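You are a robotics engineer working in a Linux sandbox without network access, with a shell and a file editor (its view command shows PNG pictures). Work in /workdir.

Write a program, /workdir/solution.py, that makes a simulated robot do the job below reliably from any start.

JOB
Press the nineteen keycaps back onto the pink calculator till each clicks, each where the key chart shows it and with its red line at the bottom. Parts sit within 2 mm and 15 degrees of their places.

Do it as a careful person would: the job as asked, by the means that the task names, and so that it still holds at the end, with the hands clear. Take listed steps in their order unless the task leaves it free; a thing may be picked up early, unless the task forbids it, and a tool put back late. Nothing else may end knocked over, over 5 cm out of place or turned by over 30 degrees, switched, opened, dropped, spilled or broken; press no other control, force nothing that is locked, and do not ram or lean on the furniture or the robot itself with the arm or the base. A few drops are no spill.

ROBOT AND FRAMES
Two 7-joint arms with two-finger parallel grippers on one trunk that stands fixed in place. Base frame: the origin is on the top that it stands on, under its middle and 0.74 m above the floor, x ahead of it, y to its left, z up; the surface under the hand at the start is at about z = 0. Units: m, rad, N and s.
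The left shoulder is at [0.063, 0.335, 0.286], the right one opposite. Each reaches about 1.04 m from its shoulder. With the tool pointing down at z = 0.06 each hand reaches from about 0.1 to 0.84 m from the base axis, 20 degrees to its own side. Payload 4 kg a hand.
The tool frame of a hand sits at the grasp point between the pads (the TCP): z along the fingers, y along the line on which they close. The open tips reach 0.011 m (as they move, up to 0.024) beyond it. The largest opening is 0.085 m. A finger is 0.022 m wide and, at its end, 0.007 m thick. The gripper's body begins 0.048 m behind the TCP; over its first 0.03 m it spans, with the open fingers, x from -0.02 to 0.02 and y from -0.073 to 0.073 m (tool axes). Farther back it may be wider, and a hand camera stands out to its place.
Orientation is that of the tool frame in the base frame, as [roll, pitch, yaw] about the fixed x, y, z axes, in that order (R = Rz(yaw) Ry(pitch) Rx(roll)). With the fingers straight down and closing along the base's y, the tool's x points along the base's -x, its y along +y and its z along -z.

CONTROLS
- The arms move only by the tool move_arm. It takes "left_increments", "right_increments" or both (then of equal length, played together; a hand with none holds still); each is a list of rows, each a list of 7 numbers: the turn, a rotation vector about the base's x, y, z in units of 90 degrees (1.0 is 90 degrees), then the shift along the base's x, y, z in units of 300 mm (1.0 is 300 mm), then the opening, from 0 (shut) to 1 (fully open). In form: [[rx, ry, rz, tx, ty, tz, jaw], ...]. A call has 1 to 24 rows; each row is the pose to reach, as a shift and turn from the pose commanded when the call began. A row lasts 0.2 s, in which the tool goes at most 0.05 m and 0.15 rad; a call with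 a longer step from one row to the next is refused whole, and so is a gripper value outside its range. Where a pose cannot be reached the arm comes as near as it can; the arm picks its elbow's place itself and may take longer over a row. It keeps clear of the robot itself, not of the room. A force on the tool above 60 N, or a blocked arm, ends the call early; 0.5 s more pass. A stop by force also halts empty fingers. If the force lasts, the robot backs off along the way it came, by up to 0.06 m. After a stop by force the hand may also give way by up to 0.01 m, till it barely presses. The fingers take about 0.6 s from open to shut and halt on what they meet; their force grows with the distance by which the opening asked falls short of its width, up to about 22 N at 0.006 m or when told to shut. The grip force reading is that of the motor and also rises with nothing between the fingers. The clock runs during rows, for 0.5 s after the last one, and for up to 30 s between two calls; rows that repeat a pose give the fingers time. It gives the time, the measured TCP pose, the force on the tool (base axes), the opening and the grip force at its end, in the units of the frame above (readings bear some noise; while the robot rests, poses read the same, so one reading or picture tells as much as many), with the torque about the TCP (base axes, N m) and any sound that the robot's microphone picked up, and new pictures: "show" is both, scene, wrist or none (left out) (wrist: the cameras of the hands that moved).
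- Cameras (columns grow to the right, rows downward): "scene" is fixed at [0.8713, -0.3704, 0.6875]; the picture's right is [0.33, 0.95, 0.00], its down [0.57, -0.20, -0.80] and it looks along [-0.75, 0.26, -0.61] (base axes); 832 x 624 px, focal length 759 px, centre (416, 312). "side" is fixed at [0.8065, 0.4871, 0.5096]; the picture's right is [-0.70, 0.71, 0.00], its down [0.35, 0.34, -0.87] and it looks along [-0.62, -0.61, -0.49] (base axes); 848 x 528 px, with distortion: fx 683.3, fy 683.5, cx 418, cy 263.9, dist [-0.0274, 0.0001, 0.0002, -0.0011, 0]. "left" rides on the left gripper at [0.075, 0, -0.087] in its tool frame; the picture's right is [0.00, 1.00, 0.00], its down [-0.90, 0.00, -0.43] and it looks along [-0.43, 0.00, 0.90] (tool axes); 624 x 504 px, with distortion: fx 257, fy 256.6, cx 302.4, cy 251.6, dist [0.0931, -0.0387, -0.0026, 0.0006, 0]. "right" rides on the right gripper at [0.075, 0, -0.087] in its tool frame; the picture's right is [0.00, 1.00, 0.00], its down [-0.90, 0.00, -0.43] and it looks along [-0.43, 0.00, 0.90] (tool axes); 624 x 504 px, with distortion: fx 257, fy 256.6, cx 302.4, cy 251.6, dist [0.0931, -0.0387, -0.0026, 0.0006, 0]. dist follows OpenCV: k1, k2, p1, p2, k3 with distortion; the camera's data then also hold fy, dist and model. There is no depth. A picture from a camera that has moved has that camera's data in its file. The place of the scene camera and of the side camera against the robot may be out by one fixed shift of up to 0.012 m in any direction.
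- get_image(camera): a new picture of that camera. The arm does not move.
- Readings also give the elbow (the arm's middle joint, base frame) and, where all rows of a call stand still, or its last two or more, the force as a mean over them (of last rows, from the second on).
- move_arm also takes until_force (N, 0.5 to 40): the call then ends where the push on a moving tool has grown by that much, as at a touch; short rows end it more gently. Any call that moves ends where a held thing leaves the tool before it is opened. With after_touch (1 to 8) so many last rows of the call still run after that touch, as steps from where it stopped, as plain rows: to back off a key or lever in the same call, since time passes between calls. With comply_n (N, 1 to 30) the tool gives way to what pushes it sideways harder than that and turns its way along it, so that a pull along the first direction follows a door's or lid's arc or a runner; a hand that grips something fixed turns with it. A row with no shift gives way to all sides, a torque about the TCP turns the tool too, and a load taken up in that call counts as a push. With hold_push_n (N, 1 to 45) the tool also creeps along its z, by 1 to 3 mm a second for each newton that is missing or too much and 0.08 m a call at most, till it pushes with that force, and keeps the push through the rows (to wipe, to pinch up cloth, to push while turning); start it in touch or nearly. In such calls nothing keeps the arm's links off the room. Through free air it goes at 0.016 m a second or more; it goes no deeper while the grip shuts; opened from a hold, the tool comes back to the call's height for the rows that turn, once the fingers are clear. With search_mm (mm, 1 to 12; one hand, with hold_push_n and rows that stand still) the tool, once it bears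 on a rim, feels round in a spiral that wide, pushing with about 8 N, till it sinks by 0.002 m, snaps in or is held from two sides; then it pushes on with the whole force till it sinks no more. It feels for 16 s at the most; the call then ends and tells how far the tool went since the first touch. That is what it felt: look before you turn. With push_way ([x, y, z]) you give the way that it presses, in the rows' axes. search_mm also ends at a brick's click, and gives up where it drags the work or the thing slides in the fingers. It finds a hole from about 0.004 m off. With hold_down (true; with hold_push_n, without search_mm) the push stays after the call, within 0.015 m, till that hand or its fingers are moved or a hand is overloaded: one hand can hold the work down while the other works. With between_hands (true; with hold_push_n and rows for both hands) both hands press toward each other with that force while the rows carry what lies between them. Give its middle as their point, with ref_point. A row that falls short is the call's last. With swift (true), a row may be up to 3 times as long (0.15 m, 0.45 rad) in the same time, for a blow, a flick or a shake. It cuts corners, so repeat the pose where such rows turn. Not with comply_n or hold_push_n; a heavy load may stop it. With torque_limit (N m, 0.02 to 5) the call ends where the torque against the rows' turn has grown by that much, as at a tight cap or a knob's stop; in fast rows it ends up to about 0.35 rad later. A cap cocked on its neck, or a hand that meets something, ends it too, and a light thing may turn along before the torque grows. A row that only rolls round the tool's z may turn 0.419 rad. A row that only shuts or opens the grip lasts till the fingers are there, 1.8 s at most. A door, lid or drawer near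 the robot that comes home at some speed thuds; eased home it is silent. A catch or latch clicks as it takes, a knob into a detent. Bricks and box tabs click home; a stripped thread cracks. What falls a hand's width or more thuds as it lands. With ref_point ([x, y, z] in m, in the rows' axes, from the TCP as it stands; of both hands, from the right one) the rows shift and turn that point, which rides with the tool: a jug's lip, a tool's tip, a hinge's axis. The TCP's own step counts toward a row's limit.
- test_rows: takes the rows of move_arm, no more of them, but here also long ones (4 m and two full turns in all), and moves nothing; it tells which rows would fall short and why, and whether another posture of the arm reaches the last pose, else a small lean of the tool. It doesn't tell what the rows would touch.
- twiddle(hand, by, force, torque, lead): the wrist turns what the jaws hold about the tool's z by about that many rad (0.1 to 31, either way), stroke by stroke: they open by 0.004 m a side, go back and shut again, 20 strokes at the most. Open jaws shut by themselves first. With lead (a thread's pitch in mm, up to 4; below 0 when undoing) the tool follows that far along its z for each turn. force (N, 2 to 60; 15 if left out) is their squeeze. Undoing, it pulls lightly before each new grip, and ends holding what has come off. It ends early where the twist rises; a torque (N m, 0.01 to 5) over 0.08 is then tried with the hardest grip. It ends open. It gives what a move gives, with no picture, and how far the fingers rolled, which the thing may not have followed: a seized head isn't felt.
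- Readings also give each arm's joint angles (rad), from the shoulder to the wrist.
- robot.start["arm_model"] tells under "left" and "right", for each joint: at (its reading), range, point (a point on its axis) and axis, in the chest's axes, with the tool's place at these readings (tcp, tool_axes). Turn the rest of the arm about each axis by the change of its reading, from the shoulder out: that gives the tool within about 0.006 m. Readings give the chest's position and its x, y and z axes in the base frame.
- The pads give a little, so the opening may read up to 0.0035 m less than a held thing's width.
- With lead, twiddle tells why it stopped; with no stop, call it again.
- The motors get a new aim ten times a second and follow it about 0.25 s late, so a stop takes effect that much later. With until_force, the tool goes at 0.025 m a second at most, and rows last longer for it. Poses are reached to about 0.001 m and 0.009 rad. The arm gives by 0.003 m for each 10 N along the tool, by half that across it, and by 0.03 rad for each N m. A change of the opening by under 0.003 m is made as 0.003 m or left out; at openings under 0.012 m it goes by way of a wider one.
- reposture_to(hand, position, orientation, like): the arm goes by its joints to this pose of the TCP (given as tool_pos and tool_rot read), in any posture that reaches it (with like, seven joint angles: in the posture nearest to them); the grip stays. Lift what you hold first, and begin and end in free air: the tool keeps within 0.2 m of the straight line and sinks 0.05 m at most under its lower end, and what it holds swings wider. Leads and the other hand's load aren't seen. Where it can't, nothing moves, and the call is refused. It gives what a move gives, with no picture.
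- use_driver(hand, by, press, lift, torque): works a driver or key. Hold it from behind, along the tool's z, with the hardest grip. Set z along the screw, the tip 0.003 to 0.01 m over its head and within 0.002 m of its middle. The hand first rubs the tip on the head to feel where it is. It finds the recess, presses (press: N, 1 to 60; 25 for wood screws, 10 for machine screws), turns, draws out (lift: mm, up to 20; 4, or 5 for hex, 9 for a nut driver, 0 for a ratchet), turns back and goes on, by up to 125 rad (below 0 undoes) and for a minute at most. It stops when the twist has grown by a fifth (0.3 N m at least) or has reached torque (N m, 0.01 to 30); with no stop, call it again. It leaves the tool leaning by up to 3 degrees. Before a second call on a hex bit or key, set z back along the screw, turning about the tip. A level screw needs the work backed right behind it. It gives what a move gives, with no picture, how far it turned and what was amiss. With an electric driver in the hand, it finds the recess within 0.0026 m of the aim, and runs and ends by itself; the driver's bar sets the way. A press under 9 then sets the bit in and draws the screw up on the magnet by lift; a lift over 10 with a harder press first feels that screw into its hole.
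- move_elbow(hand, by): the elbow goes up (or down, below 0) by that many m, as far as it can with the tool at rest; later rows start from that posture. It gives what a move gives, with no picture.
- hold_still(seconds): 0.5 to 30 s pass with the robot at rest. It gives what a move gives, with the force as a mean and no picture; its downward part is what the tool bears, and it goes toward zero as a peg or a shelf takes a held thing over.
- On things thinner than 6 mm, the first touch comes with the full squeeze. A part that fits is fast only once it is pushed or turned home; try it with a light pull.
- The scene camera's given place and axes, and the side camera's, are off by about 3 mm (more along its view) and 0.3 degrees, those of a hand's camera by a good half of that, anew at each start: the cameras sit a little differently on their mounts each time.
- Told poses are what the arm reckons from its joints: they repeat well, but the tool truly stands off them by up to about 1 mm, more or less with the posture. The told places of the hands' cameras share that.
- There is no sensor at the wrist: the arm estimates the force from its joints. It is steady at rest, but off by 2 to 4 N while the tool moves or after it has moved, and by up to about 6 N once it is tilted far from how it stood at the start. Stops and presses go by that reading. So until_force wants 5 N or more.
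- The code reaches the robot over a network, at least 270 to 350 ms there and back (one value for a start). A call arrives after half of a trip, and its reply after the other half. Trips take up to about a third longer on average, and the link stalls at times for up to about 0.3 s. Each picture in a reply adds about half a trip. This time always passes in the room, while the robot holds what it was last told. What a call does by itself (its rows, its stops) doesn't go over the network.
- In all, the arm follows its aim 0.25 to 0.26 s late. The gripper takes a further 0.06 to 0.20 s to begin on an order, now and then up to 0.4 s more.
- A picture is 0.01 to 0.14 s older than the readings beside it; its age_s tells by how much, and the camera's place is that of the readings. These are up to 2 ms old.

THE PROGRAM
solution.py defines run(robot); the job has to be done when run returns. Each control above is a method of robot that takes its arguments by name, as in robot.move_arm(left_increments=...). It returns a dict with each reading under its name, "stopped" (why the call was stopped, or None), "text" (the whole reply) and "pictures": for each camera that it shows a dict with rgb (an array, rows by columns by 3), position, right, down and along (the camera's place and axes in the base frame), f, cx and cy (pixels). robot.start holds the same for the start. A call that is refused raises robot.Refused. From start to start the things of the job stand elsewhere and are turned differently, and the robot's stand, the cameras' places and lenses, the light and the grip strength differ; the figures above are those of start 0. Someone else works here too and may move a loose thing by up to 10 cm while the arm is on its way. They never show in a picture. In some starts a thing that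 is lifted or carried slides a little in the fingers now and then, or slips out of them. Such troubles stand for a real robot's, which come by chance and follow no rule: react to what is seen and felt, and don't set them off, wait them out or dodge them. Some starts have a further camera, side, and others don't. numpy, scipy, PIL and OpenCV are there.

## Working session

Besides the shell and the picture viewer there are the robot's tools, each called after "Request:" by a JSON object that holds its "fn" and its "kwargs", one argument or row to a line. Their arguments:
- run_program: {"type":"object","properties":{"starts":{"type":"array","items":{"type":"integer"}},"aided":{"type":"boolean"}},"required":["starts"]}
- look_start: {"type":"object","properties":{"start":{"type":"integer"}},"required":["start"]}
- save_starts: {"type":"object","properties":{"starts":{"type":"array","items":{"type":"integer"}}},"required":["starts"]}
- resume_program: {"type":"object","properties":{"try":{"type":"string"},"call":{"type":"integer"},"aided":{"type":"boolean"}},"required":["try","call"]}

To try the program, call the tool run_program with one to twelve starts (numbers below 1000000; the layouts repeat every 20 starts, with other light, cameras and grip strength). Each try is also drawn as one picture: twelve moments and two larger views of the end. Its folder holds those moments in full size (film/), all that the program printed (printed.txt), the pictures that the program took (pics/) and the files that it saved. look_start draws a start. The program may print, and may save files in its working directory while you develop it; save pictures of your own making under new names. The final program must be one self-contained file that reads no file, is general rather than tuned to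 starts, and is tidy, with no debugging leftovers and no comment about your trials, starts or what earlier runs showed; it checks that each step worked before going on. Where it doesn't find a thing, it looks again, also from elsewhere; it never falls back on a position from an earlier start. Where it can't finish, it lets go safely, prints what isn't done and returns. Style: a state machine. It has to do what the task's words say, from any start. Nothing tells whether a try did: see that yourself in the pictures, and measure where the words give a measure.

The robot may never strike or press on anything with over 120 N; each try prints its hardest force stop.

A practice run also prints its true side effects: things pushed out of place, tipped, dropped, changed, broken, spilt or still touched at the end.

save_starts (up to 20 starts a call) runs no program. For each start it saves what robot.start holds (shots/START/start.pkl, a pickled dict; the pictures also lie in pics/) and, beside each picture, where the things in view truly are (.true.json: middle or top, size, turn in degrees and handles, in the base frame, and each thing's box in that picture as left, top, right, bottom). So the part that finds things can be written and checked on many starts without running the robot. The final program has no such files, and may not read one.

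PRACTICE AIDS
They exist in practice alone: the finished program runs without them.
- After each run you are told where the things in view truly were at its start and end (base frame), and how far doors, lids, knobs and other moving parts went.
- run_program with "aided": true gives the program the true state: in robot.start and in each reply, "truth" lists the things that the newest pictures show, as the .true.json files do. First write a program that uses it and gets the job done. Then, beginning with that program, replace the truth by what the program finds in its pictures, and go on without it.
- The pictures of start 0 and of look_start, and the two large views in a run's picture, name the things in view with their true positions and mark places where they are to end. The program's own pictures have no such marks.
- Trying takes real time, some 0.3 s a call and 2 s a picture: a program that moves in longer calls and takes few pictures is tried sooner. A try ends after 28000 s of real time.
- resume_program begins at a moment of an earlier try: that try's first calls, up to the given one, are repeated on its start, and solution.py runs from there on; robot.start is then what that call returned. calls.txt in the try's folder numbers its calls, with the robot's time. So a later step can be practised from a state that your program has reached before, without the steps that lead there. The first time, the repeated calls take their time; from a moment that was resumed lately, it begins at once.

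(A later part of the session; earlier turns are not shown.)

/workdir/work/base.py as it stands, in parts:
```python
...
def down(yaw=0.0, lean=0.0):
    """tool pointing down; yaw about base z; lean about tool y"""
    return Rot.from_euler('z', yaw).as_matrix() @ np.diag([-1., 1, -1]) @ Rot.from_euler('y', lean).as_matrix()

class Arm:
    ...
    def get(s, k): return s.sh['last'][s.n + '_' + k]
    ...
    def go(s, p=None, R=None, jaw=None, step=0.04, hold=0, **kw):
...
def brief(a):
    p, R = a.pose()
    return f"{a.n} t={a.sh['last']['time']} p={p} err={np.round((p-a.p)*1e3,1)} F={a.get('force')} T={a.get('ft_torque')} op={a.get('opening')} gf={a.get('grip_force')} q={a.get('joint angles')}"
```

```bash
cd /workdir; python3 -c "
import cv2,numpy as np
f=lambda n:cv2.imread('runs/002_start0/pics/'+n+'.png')
cv2.imwrite('work/a.png',np.vstack([np.hstack([f('001_left'),f('002_left'),f('005_left')]),np.hstack([f('015_left'),f('017_right'),f('019_right')])]))
cv2.imwrite('work/b.png',cv2.resize(f('003_left')[0:340,100:520],None,fx=3.5,fy=3.5,interpolation=cv2.INTER_CUBIC))
"
```

```text
(no output)
```

View /workdir/work/a.png

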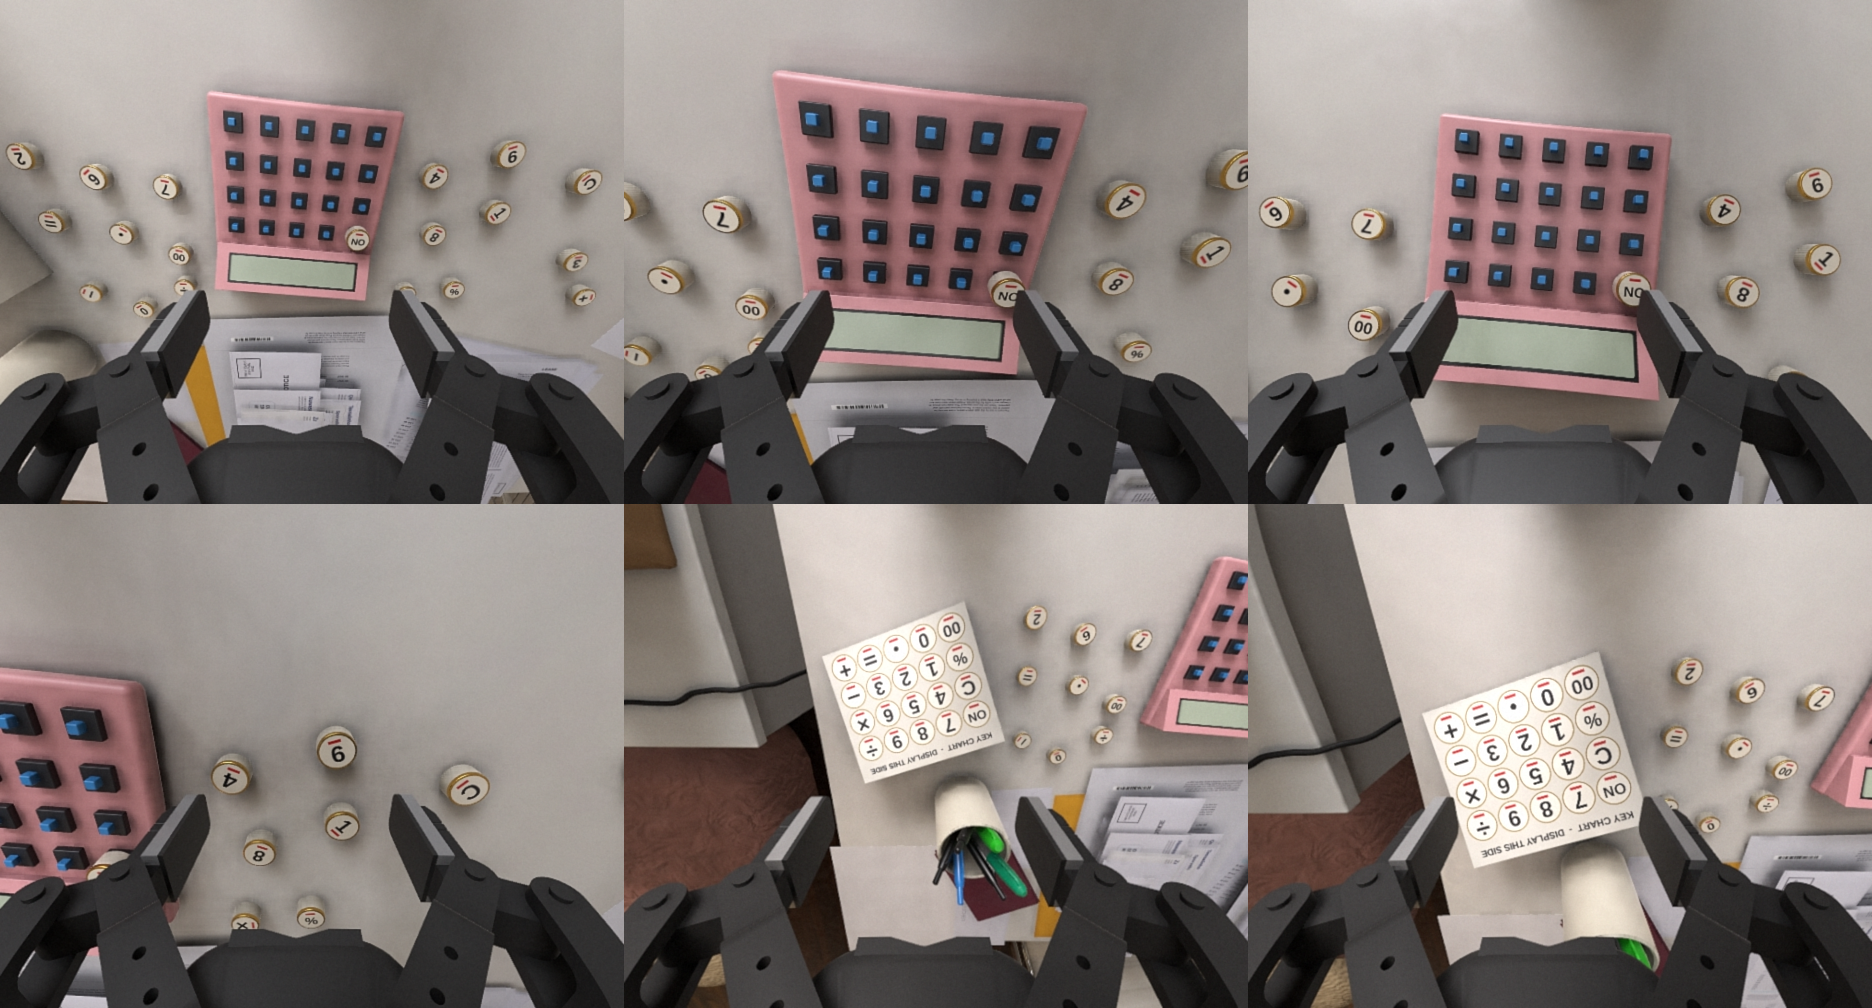

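View /workdir/work/b.png

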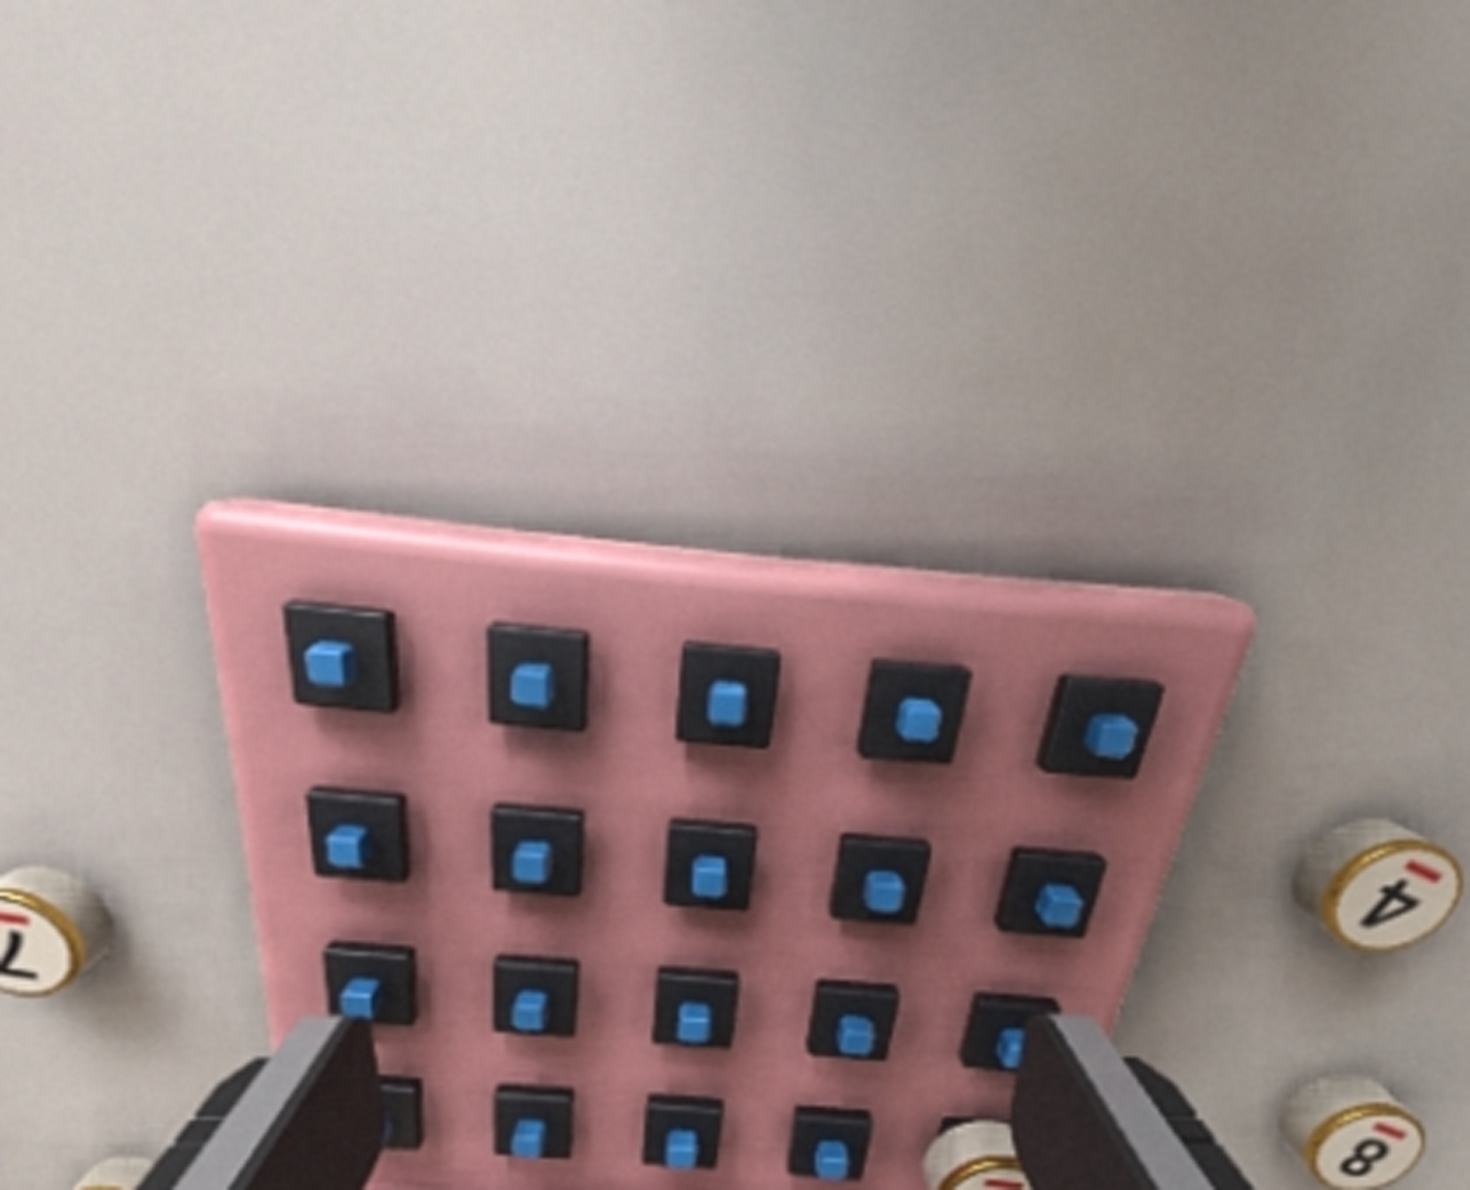

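```bash
cd /workdir; cat > work/geo.py <<'E'
import pickle, numpy as np, cv2
from scipy.optimize import least_squares
from scipy.spatial.transform import Rotation as Rot
def proj(p,P):
    R=np.array([p['right'],p['down'],p['along']]);c=(P-np.array(p['position']))@R.T
    x=c[...,0]/c[...,2];y=c[...,1]/c[...,2]
    if 'dist' in p:
        k1,k2,p1,p2,k3=p['dist'];r=x*x+y*y;k=1+k1*r+k2*r*r+k3*r**3
        x,y=x*k+2*p1*x*y+p2*(r+2*x*x),y*k+p1*(r+2*y*y)+2*p2*x*y
    return np.stack([x*p['f']+p['cx'],y*p.get('fy',p['f'])+p['cy']],-1)
def ray(p,uv):
    K=np.array([[p['f'],0,p['cx']],[0,p.get('fy',p['f']),p['cy']],[0,0,1]])
    n=cv2.undistortPointsIter(np.array(uv,float).reshape(-1,1,2),K,np.array(p.get('dist',np.zeros(5)),float),None,None,(3,30,1e-9)).reshape(-1,2)
    return np.c_[n,np.ones(len(n))]@np.array([p['right'],p['down'],p['along']])
def onz(p,uv,z):
    d=ray(p,uv);o=np.array(p['position']);return o+d*((z-o[2])/d[:,2])[:,None]
def ortho(p,c,half,res,z,yaw=0,interp=cv2.INTER_CUBIC):
    a=np.arange(half,-half-1e-9,-res);U,V=np.meshgrid(a,a,indexing='ij')
    P=np.stack([c[0]+U*np.cos(yaw)-V*np.sin(yaw),c[1]+U*np.sin(yaw)+V*np.cos(yaw),U*0+z],-1)
    uv=proj(p,P).astype('f4');return cv2.remap(p['rgb'],uv[...,0],uv[...,1],interp)
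E
cat > work/t1.py <<'E'
import sys; sys.path.insert(0,'work')
from geo import *
log=pickle.load(open('runs/002_start0/log.pkl','rb'))
pics=[r['pictures']['left'] for r in log[:9]]
obs=[]
yaw=np.radians(-5)
def grid(x,z):
    c,s=np.cos(x[2]),np.sin(x[2]);P=[]
    for i in range(4):
        for j in range(5):
            a,b=(1.5-i)*x[3],(2-j)*x[4];P.append([x[0]+a*c-b*s,x[1]+a*s+b*c,z])
    return np.array(P)
for p in pics:
    im=p['rgb'].astype(float);m=((im[...,2]-im[...,0])>45).astype('u1')
    n,l,st,ce=cv2.connectedComponentsWithStats(m)
    ce=ce[1:][st[1:,4]>15];P=onz(p,ce,0.022)
    G=grid([0.233,-0.027,yaw,0.027,0.027],0.022)
    D=np.linalg.norm(P[:,None]-G,axis=2);k=D.argmin(1);ok=D.min(1)<0.012
    obs.append((p,ce[ok],k[ok]))
def corr(p,x):
    q=dict(p);R=np.array([p['right'],p['down'],p['along']]);q['position']=p['position']+x[:3]@R
    R=Rot.from_rotvec(x[3:6]).as_matrix()@R;q['right'],q['down'],q['along']=R;return q
def res(x):
    G=grid(x[:5],x[5]);return np.concatenate([(proj(corr(p,x[6:]),G[k])-c).ravel() for p,c,k in obs]+[x[6:9]/0.002,x[9:12]/0.003])
r=least_squares(res,[0.233,-0.027,yaw,0.027,0.027,0.022]+[0]*6,loss='soft_l1',f_scale=0.5,x_scale=1e-3)
print(np.round(r.x*1e3,2),np.degrees(r.x[2]),np.std(r.fun),np.median(abs(r.fun)))
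G=grid(r.x[:5],r.x[5])
for p,c,k in obs:
    d=onz(corr(p,r.x[6:]),c,r.x[5])-G[k];print(len(k),np.round(np.median(d,0)*1e3,2),np.round(d.std(0)*1e3,2))
pickle.dump(r.x,open('work/x.pkl','wb'))
rows=[]
for z in [0.016,0.018,0.020,0.022,0.024,0.026]:
    rows.append(np.hstack([ortho(corr(pics[i],r.x[6:]),G[12],0.012,0.0001,z,r.x[2]) for i in (1,2,3,4,5,7,8)]))
cv2.imwrite('work/a.png',np.vstack(rows)[:,:,::-1])
E
python3 work/t1.py
```

```text
[231.76 -27.1  -92.37  27.09  27.14  23.03   1.25  -0.32  -1.39   3.93
  -2.63  -0.92] -5.292480186298323 0.35348934665870163 0.20498275386314901
19 [-0.02  0.04 -0.  ] [0.11 0.09 0.  ]
19 [-0.    0.06  0.  ] [0.12 0.07 0.  ]
18 [-0.17  0.16  0.  ] [0.17 0.29 0.  ]
19 [ 0.07 -0.33 -0.  ] [0.18 0.2  0.  ]
19 [ 0.12  0.06 -0.  ] [0.2  0.21 0.  ]
19 [0.02 0.13 0.  ] [0.14 0.13 0.  ]
19 [-0.14 -0.11  0.  ] [0.15 0.23 0.  ]
19 [-0.13  0.05  0.  ] [0.1  0.13 0.  ]
19 [ 0.26 -0.26 -0.  ] [0.16 0.24 0.  ]
```

View /workdir/work/a.png

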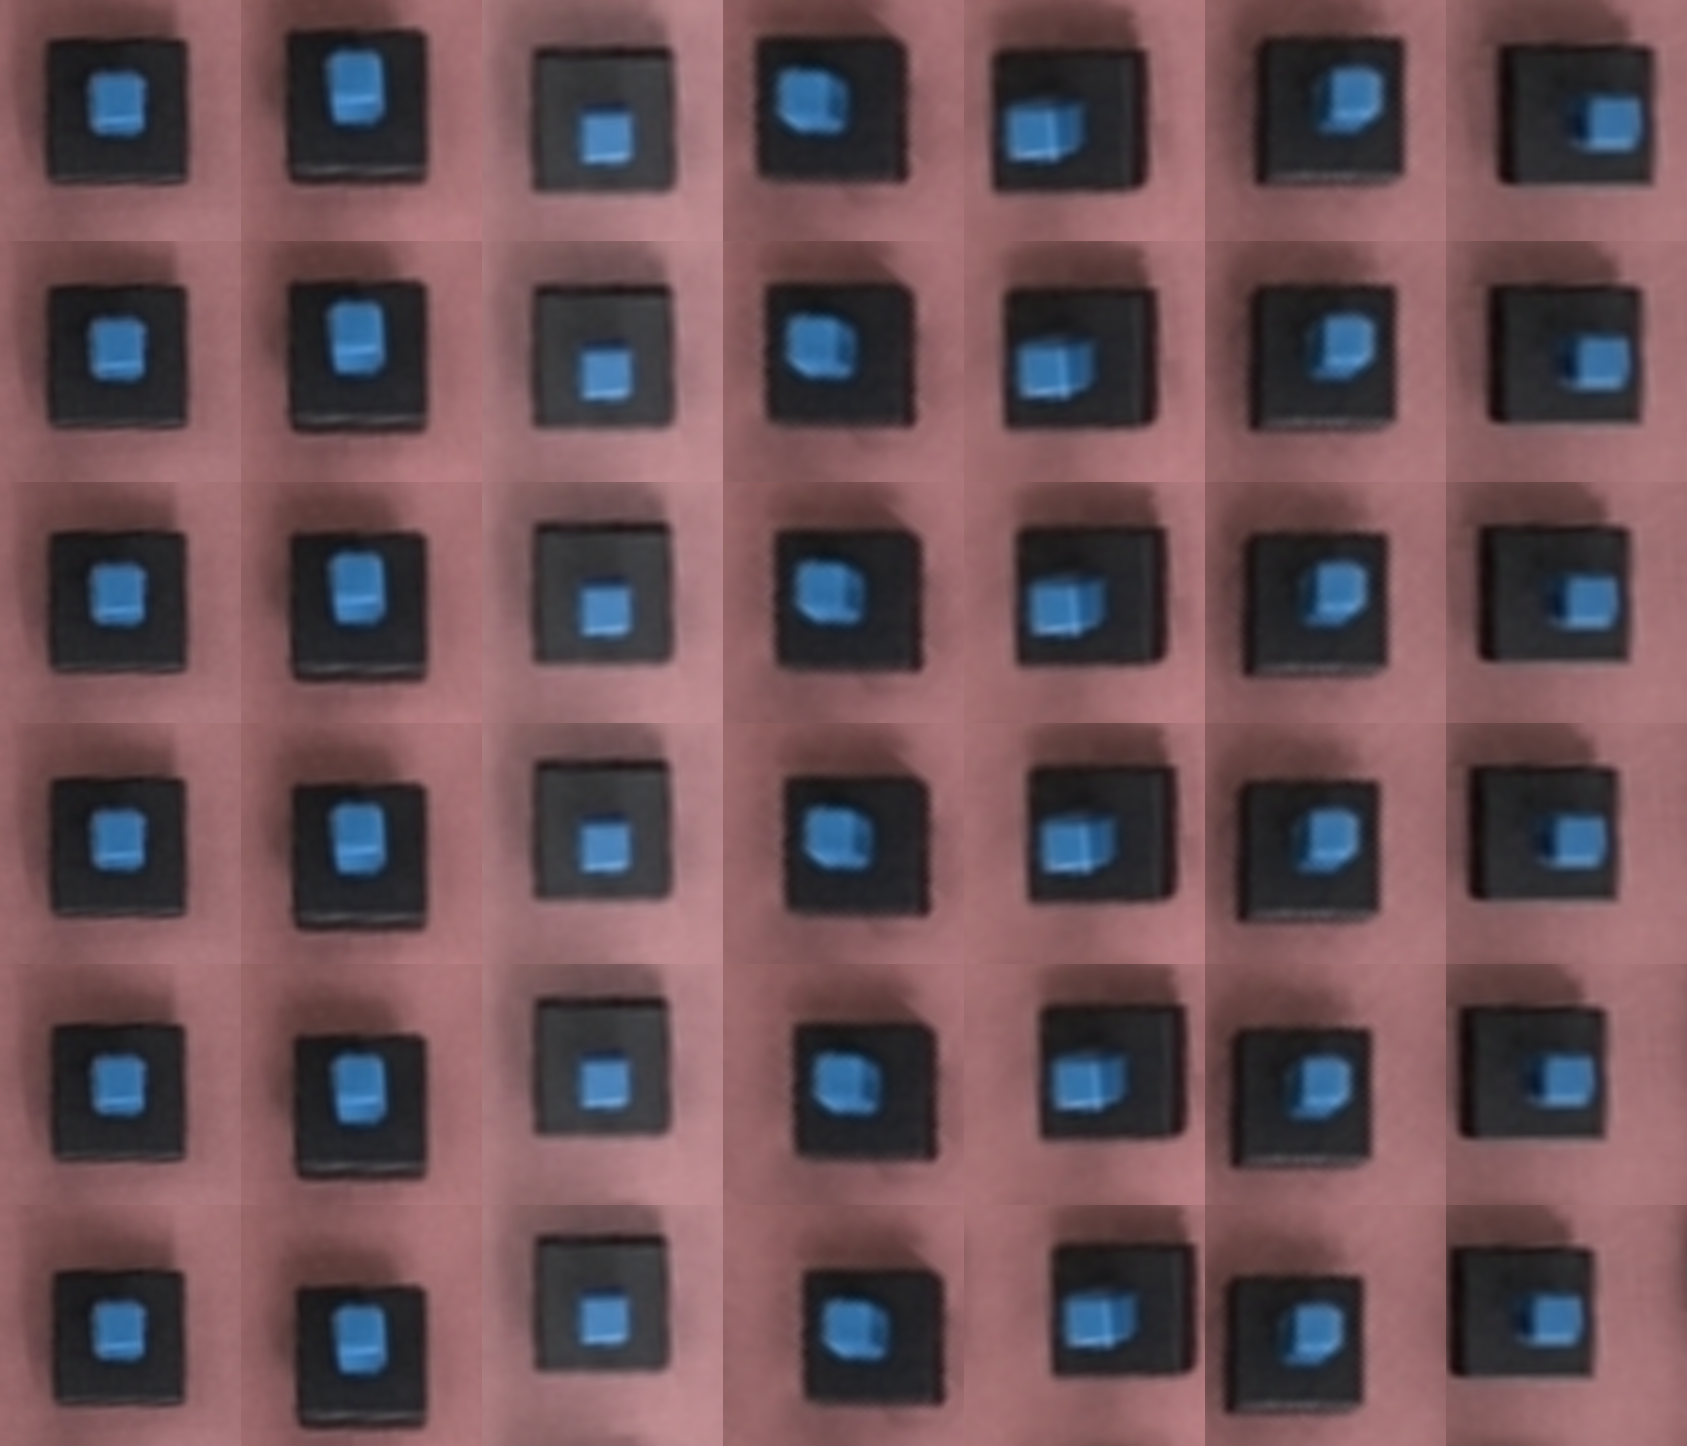

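```bash
cd /workdir; cat >> work/t1.py <<'E'
rows=[]
for z in [0.029,0.031,0.033]:
    rows.append(np.hstack([ortho(corr(pics[i],r.x[6:]),G[0],0.015,0.000125,z,r.x[2]) for i in (0,1,3,4,5,7,8)]))
pp=[q['pictures']['left'] for q in log[:11]]
for z in [0.0,0.011]:
    rows.append(np.hstack([ortho(corr(pp[i],r.x[6:]),[0.229,0.087],0.015,0.000125,z,r.x[2]) for i in (0,1,3,4,5,9,10)]))
a=np.vstack(rows)[:,:,::-1].copy()
for i in range(5):
    for j in range(7):
        cv2.circle(a,(120+241*j,120+241*i),80,(0,255,0),1)
cv2.imwrite('work/a.png',a)
E
python3 work/t1.py >/dev/null
```

```text
(no output)
```

View /workdir/work/a.png

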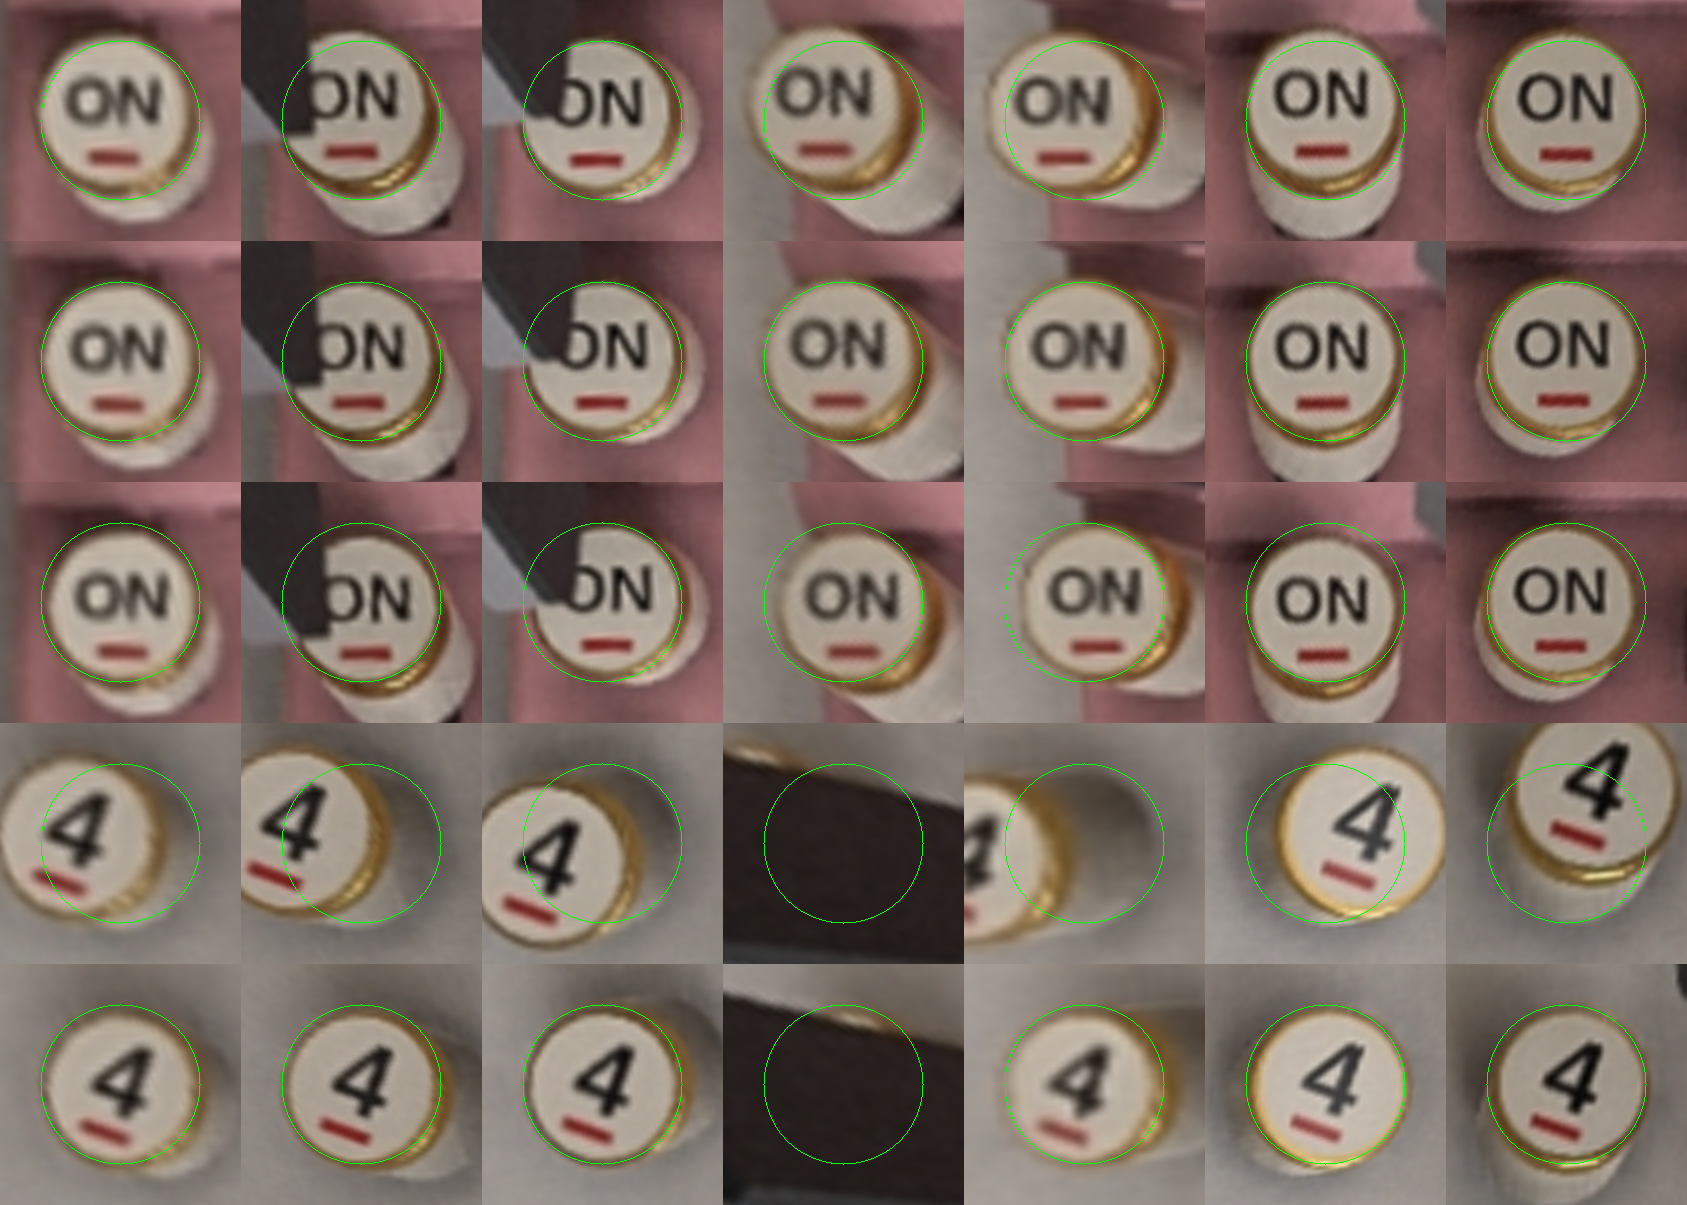

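```bash
cd /workdir; cat work/base.py > solution.py; cat >> solution.py <<'E'
def extra(r):
    known=('time','left_','right_','chest','left j','right j')
    return [l for l in r['text'].split('\n') if not l.startswith(known)]
def run(robot):
    sh = {'last': robot.start, 'log': []}
    L = Arm(robot, 'left', sh); Rr = Arm(robot, 'right', sh)
    def B(tag,r): print(tag, brief(L).split(' q=')[0], r.get('left_mean force'), extra(r))
    J=lambda w:w/0.085
    B('a',L.go([0.17,0.09,0.04],down(0),J(0.02),hold=2,show='wrist'))
    for z in [0.028,0.026,0.025,0.024,0.023,0.022,0.021,0.020]:
        B(f'touch {z}',L.go([0.17,0.09,z],hold=2))
    L.go([0.17,0.09,0.04],jaw=0)
    for z in [0.028,0.026,0.025,0.024,0.023,0.022,0.021]:
        B(f'touch shut {z}',L.go([0.17,0.09,z],hold=2))
    L.go([0.17,0.09,0.06],jaw=J(0.034))
    yaw=np.radians(-25)
    B('above',L.go([0.2292,0.0866,0.045],down(yaw),hold=2,show='wrist'))
    B('down',L.go([0.2292,0.0866,0.0305],hold=2,show='wrist'))
    B('shut',L.go(jaw=0,hold=2,show='wrist'))
    B('up',L.go([0.2292,0.0866,0.08],hold=2,show='wrist'))
    a=np.radians(-5.29);u=np.array([np.cos(a),np.sin(a),0]);v=np.array([-np.sin(a),np.cos(a),0])
    t=np.array([0.23176,-0.0271,0])+u*0.027*0.5+v*0.027*1
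    B('over',L.go(t+[0,0,0.08],down(a),hold=2))
    B('over',L.go(t+[0,0,0.060],down(a),hold=2,show='wrist'))
    for z in [0.057,0.056,0.055,0.054,0.053,0.052,0.051,0.050,0.049,0.048,0.047,0.046,0.045,0.044]:
        B(f'push {z}',L.go(t+[0,0,z],hold=2,show='wrist' if z in(0.054,0.05,0.044) else 'none'))
    B('rel',L.go(t+[0,0,0.051],hold=2))
    B('open',L.go(jaw=J(0.026),hold=2,show='wrist'))
    B('up',L.go(t+[0,0,0.08],hold=2,show='wrist'))
    pickle.dump(sh['log'], open('log.pkl', 'wb'))
E
```

```text
(no output)
```

Request:
{"fn": "run_program", "kwargs": {
  "starts": [0]
}}

```text
start 0: the program ran to its end; ended at 63 s after 41 calls; force stops 0; side effects: none; picture: runs/003_start0/film.png
truly, at the start (base frame, m): desk calculator middle [0.254, -0.029, 0.018], turned -95.0 degrees; keycap middle [0.237, -0.142, 0.006], turned -101.0 degrees; keycap middle [0.282, 0.098, 0.006], turned -113.0 degrees; keycap middle [0.213, 0.142, 0.006], turned -74.0 degrees; keycap middle [0.34, -0.147, 0.006], turned -93.0 degrees; keycap middle [0.236, 0.212, 0.006], turned -41.0 degrees; keycap middle [0.229, 0.087, 0.006], turned -115.0 degrees; keycap middle [0.225, 0.305, 0.006], turned -147.0 degrees; keycap middle [0.23, -0.199, 0.006], turned -55.0 degrees; keycap middle [0.349, 0.084, 0.006], turned -178.0 degrees; keycap middle [0.343, 0.13, 0.006], turned -84.0 degrees; keycap middle [0.261, 0.148, 0.006], turned 44.0 degrees; keycap middle [0.215, -0.25, 0.006], turned -87.0 degrees; keycap middle [0.31, 0.234, 0.006], turned -81.0 degrees; keycap middle [0.346, -0.241, 0.006], turned -33.0 degrees; keycap middle [0.302, -0.145, 0.006], turned -103.0 degrees
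truly, at the end (base frame, m): desk calculator middle [0.253, -0.029, 0.018], turned -95.0 degrees; keycap middle [0.237, -0.142, 0.006], turned -101.0 degrees; keycap middle [0.282, 0.098, 0.006], turned -113.0 degrees; keycap middle [0.213, 0.142, 0.006], turned -74.0 degrees; keycap middle [0.34, -0.147, 0.006], turned -93.0 degrees; keycap middle [0.236, 0.212, 0.006], turned -41.0 degrees; keycap middle [0.247, -0.001, 0.026], turned -96.0 degrees; keycap middle [0.225, 0.305, 0.006], turned -147.0 degrees; keycap middle [0.23, -0.199, 0.006], turned -55.0 degrees; keycap middle [0.349, 0.084, 0.006], turned -178.0 degrees; keycap middle [0.343, 0.13, 0.006], turned -84.0 degrees; keycap middle [0.261, 0.148, 0.006], turned 44.0 degrees; keycap middle [0.215, -0.25, 0.006], turned -87.0 degrees; keycap middle [0.31, 0.234, 0.006], turned -81.0 degrees; keycap middle [0.346, -0.241, 0.006], turned -33.0 degrees; keycap middle [0.302, -0.145, 0.006], turned -103.0 degrees
=[0.12, -0.13, 0.16] op=0.0199 gf=21.3 [-0.59, -0.65, -0.92] []
push 0.056 left t=40.3 p=[ 0.248  -0.0014  0.0558] err=[ 0.3  0.1 -0.2] F=[-2.2, -0.4, -0.4] T=[0.1, -0.34, 0.11] op=0.0199 gf=21.7 [-2.05, -0.6, -0.55] []
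push 0.055 left t=41.7 p=[ 0.248  -0.0016  0.0549] err=[ 0.3 -0.1 -0.1] F=[-1.3, -2.2, -1.2] T=[0.35, -0.26, 0.14] op=0.0199 gf=21.6 [-1.32, -1.89, -1.16] []
push 0.054 left t=43.1 p=[ 0.2483 -0.0014  0.054 ] err=[0.6 0.1 0. ] F=[0.1, -0.9, -1.8] T=[0.13, -0.01, 0.11] op=0.0199 gf=21.7 [0.04, -0.92, -1.63] []
push 0.053 left t=44.7 p=[ 0.2482 -0.0017  0.053 ] err=[ 0.5 -0.2  0. ] F=[0.0, 0.7, -1.1] T=[-0.07, -0.11, 0.04] op=0.0199 gf=21.7 [0.0, 0.66, -0.94] []
push 0.052 left t=46.1 p=[ 0.2483 -0.0015  0.052 ] err=[ 0.6 -0.   0. ] F=[0.7, 0.1, -2.9] T=[0.05, 0.02, 0.05] op=0.0199 gf=21.9 [0.62, 0.2, -2.59] []
push 0.051 left t=47.5 p=[ 0.2484 -0.0016  0.0519] err=[ 0.7 -0.1  0.9] F=[0.5, 0.4, 0.6] T=[-0.07, 0.08, 0.07] op=0.0199 gf=21.5 [0.53, 0.62, 0.42] []
push 0.05 left t=48.9 p=[ 0.2483 -0.0016  0.0518] err=[ 0.6 -0.1  1.8] F=[1.1, 0.6, 3.1] T=[0.0, 0.02, 0.07] op=0.0199 gf=21.9 [1.12, 0.65, 3.11] []
push 0.049 left t=50.5 p=[ 0.2484 -0.0017  0.0517] err=[ 0.7 -0.2  2.7] F=[-0.2, 1.4, 5.8] T=[0.0, 0.06, 0.06] op=0.0199 gf=21.8 [-0.23, 1.4, 5.69] []
push 0.048 left t=51.9 p=[ 0.2481 -0.0016  0.0507] err=[ 0.4 -0.1  2.7] F=[1.2, 1.2, 7.0] T=[0.08, 0.03, 0.1] op=0.0199 gf=21.9 [1.01, 1.14, 6.98] ['heard: snap']
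push 0.047 left t=53.3 p=[ 0.2481 -0.0016  0.0507] err=[ 0.4 -0.1  3.7] F=[0.9, 1.2, 9.1] T=[0.11, 0.02, 0.11] op=0.0199 gf=22.2 [0.95, 1.21, 8.91] []
push 0.046 left t=54.7 p=[ 0.2481 -0.0015  0.0506] err=[ 0.4 -0.   4.6] F=[0.5, 1.8, 11.6] T=[0.09, 0.03, 0.11] op=0.0199 gf=21.1 [0.62, 1.78, 11.61] []
push 0.045 left t=56.1 p=[ 0.2481 -0.0016  0.0506] err=[ 0.4 -0.1  5.6] F=[0.2, 2.3, 14.0] T=[0.11, 0.03, 0.11] op=0.0199 gf=21.7 [0.35, 2.3, 13.98] []
push 0.044 left t=57.5 p=[ 0.2481 -0.0016  0.0506] err=[ 0.4 -0.1  6.6] F=[0.2, 2.8, 16.4] T=[0.14, 0.06, 0.11] op=0.0199 gf=21.6 [0.15, 2.7, 16.29] []
rel left t=59.1 p=[ 0.2476 -0.0013  0.0508] err=[-0.1  0.2 -0.2] F=[1.0, -0.7, 0.1] T=[0.0, -0.09, 0.11] op=0.0199 gf=20.9 [1.2, -0.71, 0.27] []
open left t=60.7 p=[ 0.2476 -0.0012  0.0507] err=[-0.1  0.3 -0.3] F=[-0.1, -1.1, 0.0] T=[0.15, -0.01, 0.04] op=0.0256 gf=0.0 [0.06, -1.01, -0.04] []
up left t=62.2 p=[ 0.2478 -0.0015  0.0803] err=[ 0.1 -0.   0.3] F=[0.4, -0.8, -2.5] T=[0.17, 0.14, -0.11] op=0.0256 gf=0.1 [-0.38, -0.6, -1.3] []
```

```bash
cd /workdir; d=$(ls -d runs/* | tail -1); cat $d/printed.txt; ls $d/pics/*.png
```

```text
a left t=2.7 p=[0.1703 0.0905 0.0402] err=[0.3 0.5 0.2] F=[-1.6, -2.8, -1.5] T=[0.54, -0.08, 0.1] op=0.0199 gf=0.0 [-1.08, -1.43, -1.69] []
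touch 0.028 left t=4.3 p=[0.1701 0.0903 0.0278] err=[ 0.1  0.3 -0.2] F=[-2.3, 0.5, 0.6] T=[-0.05, -0.36, 0.07] op=0.0199 gf=0.1 [-2.02, 0.56, -0.15] []
touch 0.026 left t=5.7 p=[0.1703 0.0903 0.0259] err=[ 0.3  0.3 -0.1] F=[-0.8, -0.1, 0.1] T=[0.13, -0.2, 0.07] op=0.0199 gf=0.1 [-0.91, -0.1, 0.04] []
touch 0.025 left t=7.1 p=[0.1701 0.0902 0.0249] err=[ 0.1  0.2 -0.1] F=[-1.3, -0.1, -0.6] T=[0.18, -0.26, 0.09] op=0.0199 gf=0.1 [-1.31, -0.1, -0.65] []
touch 0.024 left t=8.5 p=[0.1702 0.0901 0.0243] err=[0.2 0.1 0.3] F=[-1.2, 0.4, 0.1] T=[0.02, -0.15, 0.0] op=0.0199 gf=0.2 [-1.25, 0.42, 0.22] []
touch 0.023 left t=9.9 p=[0.1702 0.0901 0.0243] err=[0.2 0.1 1.3] F=[-1.4, 0.8, 2.6] T=[0.01, -0.16, -0.01] op=0.0199 gf=0.0 [-1.53, 0.7, 2.7] []
touch 0.022 left t=11.3 p=[0.1702 0.0901 0.0243] err=[0.2 0.1 2.3] F=[-1.6, 1.0, 5.7] T=[0.04, -0.17, 0.0] op=0.0199 gf=0.1 [-1.63, 1.04, 5.73] []
touch 0.021 left t=12.7 p=[0.1702 0.0901 0.0243] err=[0.2 0.1 3.3] F=[-1.8, 1.5, 8.9] T=[0.02, -0.16, 0.01] op=0.0199 gf=0.1 [-1.78, 1.4, 8.79] []
touch 0.02 left t=14.1 p=[0.1702 0.09   0.0243] err=[0.2 0.  4.3] F=[-1.9, 1.8, 11.8] T=[0.03, -0.16, 0.0] op=0.0199 gf=0.5 [-1.92, 1.64, 11.81] []
touch shut 0.028 left t=17.0 p=[0.1696 0.0902 0.028 ] err=[-0.4  0.2  0. ] F=[-0.7, -2.1, -0.2] T=[0.32, -0.1, 0.14] op=0.0 gf=18.1 [-0.35, -1.74, -0.48] []
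touch shut 0.026 left t=18.4 p=[0.1704 0.0899 0.0263] err=[ 0.4 -0.1  0.3] F=[-0.2, -0.1, -1.3] T=[0.01, 0.04, 0.06] op=0.0 gf=18.4 [-0.15, -0.13, -1.42] []
touch shut 0.025 left t=19.8 p=[0.1704 0.0896 0.0252] err=[ 0.4 -0.4  0.2] F=[-1.1, -0.2, -2.3] T=[0.08, -0.17, 0.07] op=0.0 gf=18.0 [-1.06, -0.15, -2.38] []
touch shut 0.024 left t=21.2 p=[0.1704 0.09   0.0242] err=[0.4 0.  0.2] F=[1.5, 0.2, -0.3] T=[0.02, 0.11, 0.13] op=0.0 gf=18.1 [1.56, 0.15, -0.32] []
touch shut 0.023 left t=22.6 p=[0.1706 0.0897 0.0239] err=[ 0.6 -0.3  0.9] F=[0.3, -0.8, 2.5] T=[0.03, -0.15, 0.11] op=0.0 gf=17.4 [0.12, -0.48, 2.29] []
touch shut 0.022 left t=24.0 p=[0.1706 0.0897 0.0239] err=[ 0.6 -0.3  1.9] F=[2.1, -0.3, 6.2] T=[0.03, -0.18, 0.11] op=0.0 gf=17.7 [2.13, -0.36, 6.2] []
touch shut 0.021 left t=25.4 p=[0.1706 0.0897 0.0239] err=[ 0.6 -0.3  2.9] F=[2.0, -0.1, 9.2] T=[0.06, -0.16, 0.12] op=0.0 gf=17.7 [2.07, -0.01, 9.32] []
above left t=28.9 p=[0.2293 0.0871 0.045 ] err=[0.1 0.5 0. ] F=[-1.3, -0.3, -0.9] T=[-0.04, 0.01, 0.06] op=0.034 gf=0.0 [-0.94, -0.44, -1.22] []
down left t=30.5 p=[0.2295 0.0869 0.0306] err=[0.3 0.3 0.1] F=[0.1, -0.8, 0.1] T=[0.07, 0.21, 0.15] op=0.034 gf=0.1 [0.17, -0.75, -0.57] []
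shut left t=32.2 p=[0.2296 0.0869 0.0308] err=[0.4 0.3 0.3] F=[0.2, -1.0, 0.1] T=[0.09, 0.22, 0.14] op=0.0199 gf=22.5 [0.14, -0.93, 0.11] []
up left t=34.0 p=[0.2296 0.0865 0.0801] err=[ 0.4 -0.1  0.1] F=[0.2, 1.2, -1.0] T=[-0.16, 0.12, -0.05] op=0.0199 gf=21.8 [-0.54, 0.88, -0.48] []
over left t=36.0 p=[ 0.2478 -0.0011  0.08  ] err=[0.1 0.4 0. ] F=[1.6, -2.3, -0.7] T=[0.26, 0.33, 0.06] op=0.0199 gf=21.6 [1.21, -2.1, -0.84] []
over left t=37.4 p=[ 0.2477 -0.0013  0.0602] err=[0.  0.2 0.2] F=[-1.8, -0.4, -2.1] T=[0.16, -0.17, 0.05] op=0.0199 gf=21.9 [-1.31, -0.59, -2.45] []
push 0.057 left t=38.9 p=[ 0.2481 -0.0015  0.057 ] err=[ 0.4 -0.   0. ] F=[-0.6, -0.6, -0.8] T=[0.12, -0.13, 0.16] op=0.0199 gf=21.3 [-0.59, -0.65, -0.92] []
push 0.056 left t=40.3 p=[ 0.248  -0.0014  0.0558] err=[ 0.3  0.1 -0.2] F=[-2.2, -0.4, -0.4] T=[0.1, -0.34, 0.11] op=0.0199 gf=21.7 [-2.05, -0.6, -0.55] []
push 0.055 left t=41.7 p=[ 0.248  -0.0016  0.0549] err=[ 0.3 -0.1 -0.1] F=[-1.3, -2.2, -1.2] T=[0.35, -0.26, 0.14] op=0.0199 gf=21.6 [-1.32, -1.89, -1.16] []
push 0.054 left t=43.1 p=[ 0.2483 -0.0014  0.054 ] err=[0.6 0.1 0. ] F=[0.1, -0.9, -1.8] T=[0.13, -0.01, 0.11] op=0.0199 gf=21.7 [0.04, -0.92, -1.63] []
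push 0.053 left t=44.7 p=[ 0.2482 -0.0017  0.053 ] err=[ 0.5 -0.2  0. ] F=[0.0, 0.7, -1.1] T=[-0.07, -0.11, 0.04] op=0.0199 gf=21.7 [0.0, 0.66, -0.94] []
push 0.052 left t=46.1 p=[ 0.2483 -0.0015  0.052 ] err=[ 0.6 -0.   0. ] F=[0.7, 0.1, -2.9] T=[0.05, 0.02, 0.05] op=0.0199 gf=21.9 [0.62, 0.2, -2.59] []
push 0.051 left t=47.5 p=[ 0.2484 -0.0016  0.0519] err=[ 0.7 -0.1  0.9] F=[0.5, 0.4, 0.6] T=[-0.07, 0.08, 0.07] op=0.0199 gf=21.5 [0.53, 0.62, 0.42] []
push 0.05 left t=48.9 p=[ 0.2483 -0.0016  0.0518] err=[ 0.6 -0.1  1.8] F=[1.1, 0.6, 3.1] T=[0.0, 0.02, 0.07] op=0.0199 gf=21.9 [1.12, 0.65, 3.11] []
push 0.049 left t=50.5 p=[ 0.2484 -0.0017  0.0517] err=[ 0.7 -0.2  2.7] F=[-0.2, 1.4, 5.8] T=[0.0, 0.06, 0.06] op=0.0199 gf=21.8 [-0.23, 1.4, 5.69] []
push 0.048 left t=51.9 p=[ 0.2481 -0.0016  0.0507] err=[ 0.4 -0.1  2.7] F=[1.2, 1.2, 7.0] T=[0.08, 0.03, 0.1] op=0.0199 gf=21.9 [1.01, 1.14, 6.98] ['heard: snap']
push 0.047 left t=53.3 p=[ 0.2481 -0.0016  0.0507] err=[ 0.4 -0.1  3.7] F=[0.9, 1.2, 9.1] T=[0.11, 0.02, 0.11] op=0.0199 gf=22.2 [0.95, 1.21, 8.91] []
push 0.046 left t=54.7 p=[ 0.2481 -0.0015  0.0506] err=[ 0.4 -0.   4.6] F=[0.5, 1.8, 11.6] T=[0.09, 0.03, 0.11] op=0.0199 gf=21.1 [0.62, 1.78, 11.61] []
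push 0.045 left t=56.1 p=[ 0.2481 -0.0016  0.0506] err=[ 0.4 -0.1  5.6] F=[0.2, 2.3, 14.0] T=[0.11, 0.03, 0.11] op=0.0199 gf=21.7 [0.35, 2.3, 13.98] []
push 0.044 left t=57.5 p=[ 0.2481 -0.0016  0.0506] err=[ 0.4 -0.1  6.6] F=[0.2, 2.8, 16.4] T=[0.14, 0.06, 0.11] op=0.0199 gf=21.6 [0.15, 2.7, 16.29] []
rel left t=59.1 p=[ 0.2476 -0.0013  0.0508] err=[-0.1  0.2 -0.2] F=[1.0, -0.7, 0.1] T=[0.0, -0.09, 0.11] op=0.0199 gf=20.9 [1.2, -0.71, 0.27] []
open left t=60.7 p=[ 0.2476 -0.0012  0.0507] err=[-0.1  0.3 -0.3] F=[-0.1, -1.1, 0.0] T=[0.15, -0.01, 0.04] op=0.0256 gf=0.0 [0.06, -1.01, -0.04] []
up left t=62.2 p=[ 0.2478 -0.0015  0.0803] err=[ 0.1 -0.   0.3] F=[0.4, -0.8, -2.5] T=[0.17, 0.14, -0.11] op=0.0256 gf=0.1 [-0.38, -0.6, -1.3] []
runs/003_start0/pics/000_left.png
runs/003_start0/pics/000_right.png
runs/003_start0/pics/000_scene.png
runs/003_start0/pics/000_side.png
runs/003_start0/pics/001_left.png
runs/003_start0/pics/023_left.png
runs/003_start0/pics/025_left.png
runs/003_start0/pics/026_left.png
runs/003_start0/pics/027_left.png
runs/003_start0/pics/030_left.png
runs/003_start0/pics/035_left.png
runs/003_start0/pics/040_left.png
runs/003_start0/pics/047_left.png
runs/003_start0/pics/050_left.png
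runs/003_start0/pics/051_left.png
```

```bash
cd /workdir; python3 -c "
import cv2,numpy as np
f=lambda n:cv2.resize(cv2.imread('runs/003_start0/pics/'+n+'_left.png')[130:400,170:440],None,fx=2,fy=2,interpolation=cv2.INTER_CUBIC)
cv2.imwrite('work/a.png',np.vstack([np.hstack([f('023'),f('025'),f('027')]),np.hstack([f('030'),f('047'),f('051')])]))
"
```

```text
(no output)
```

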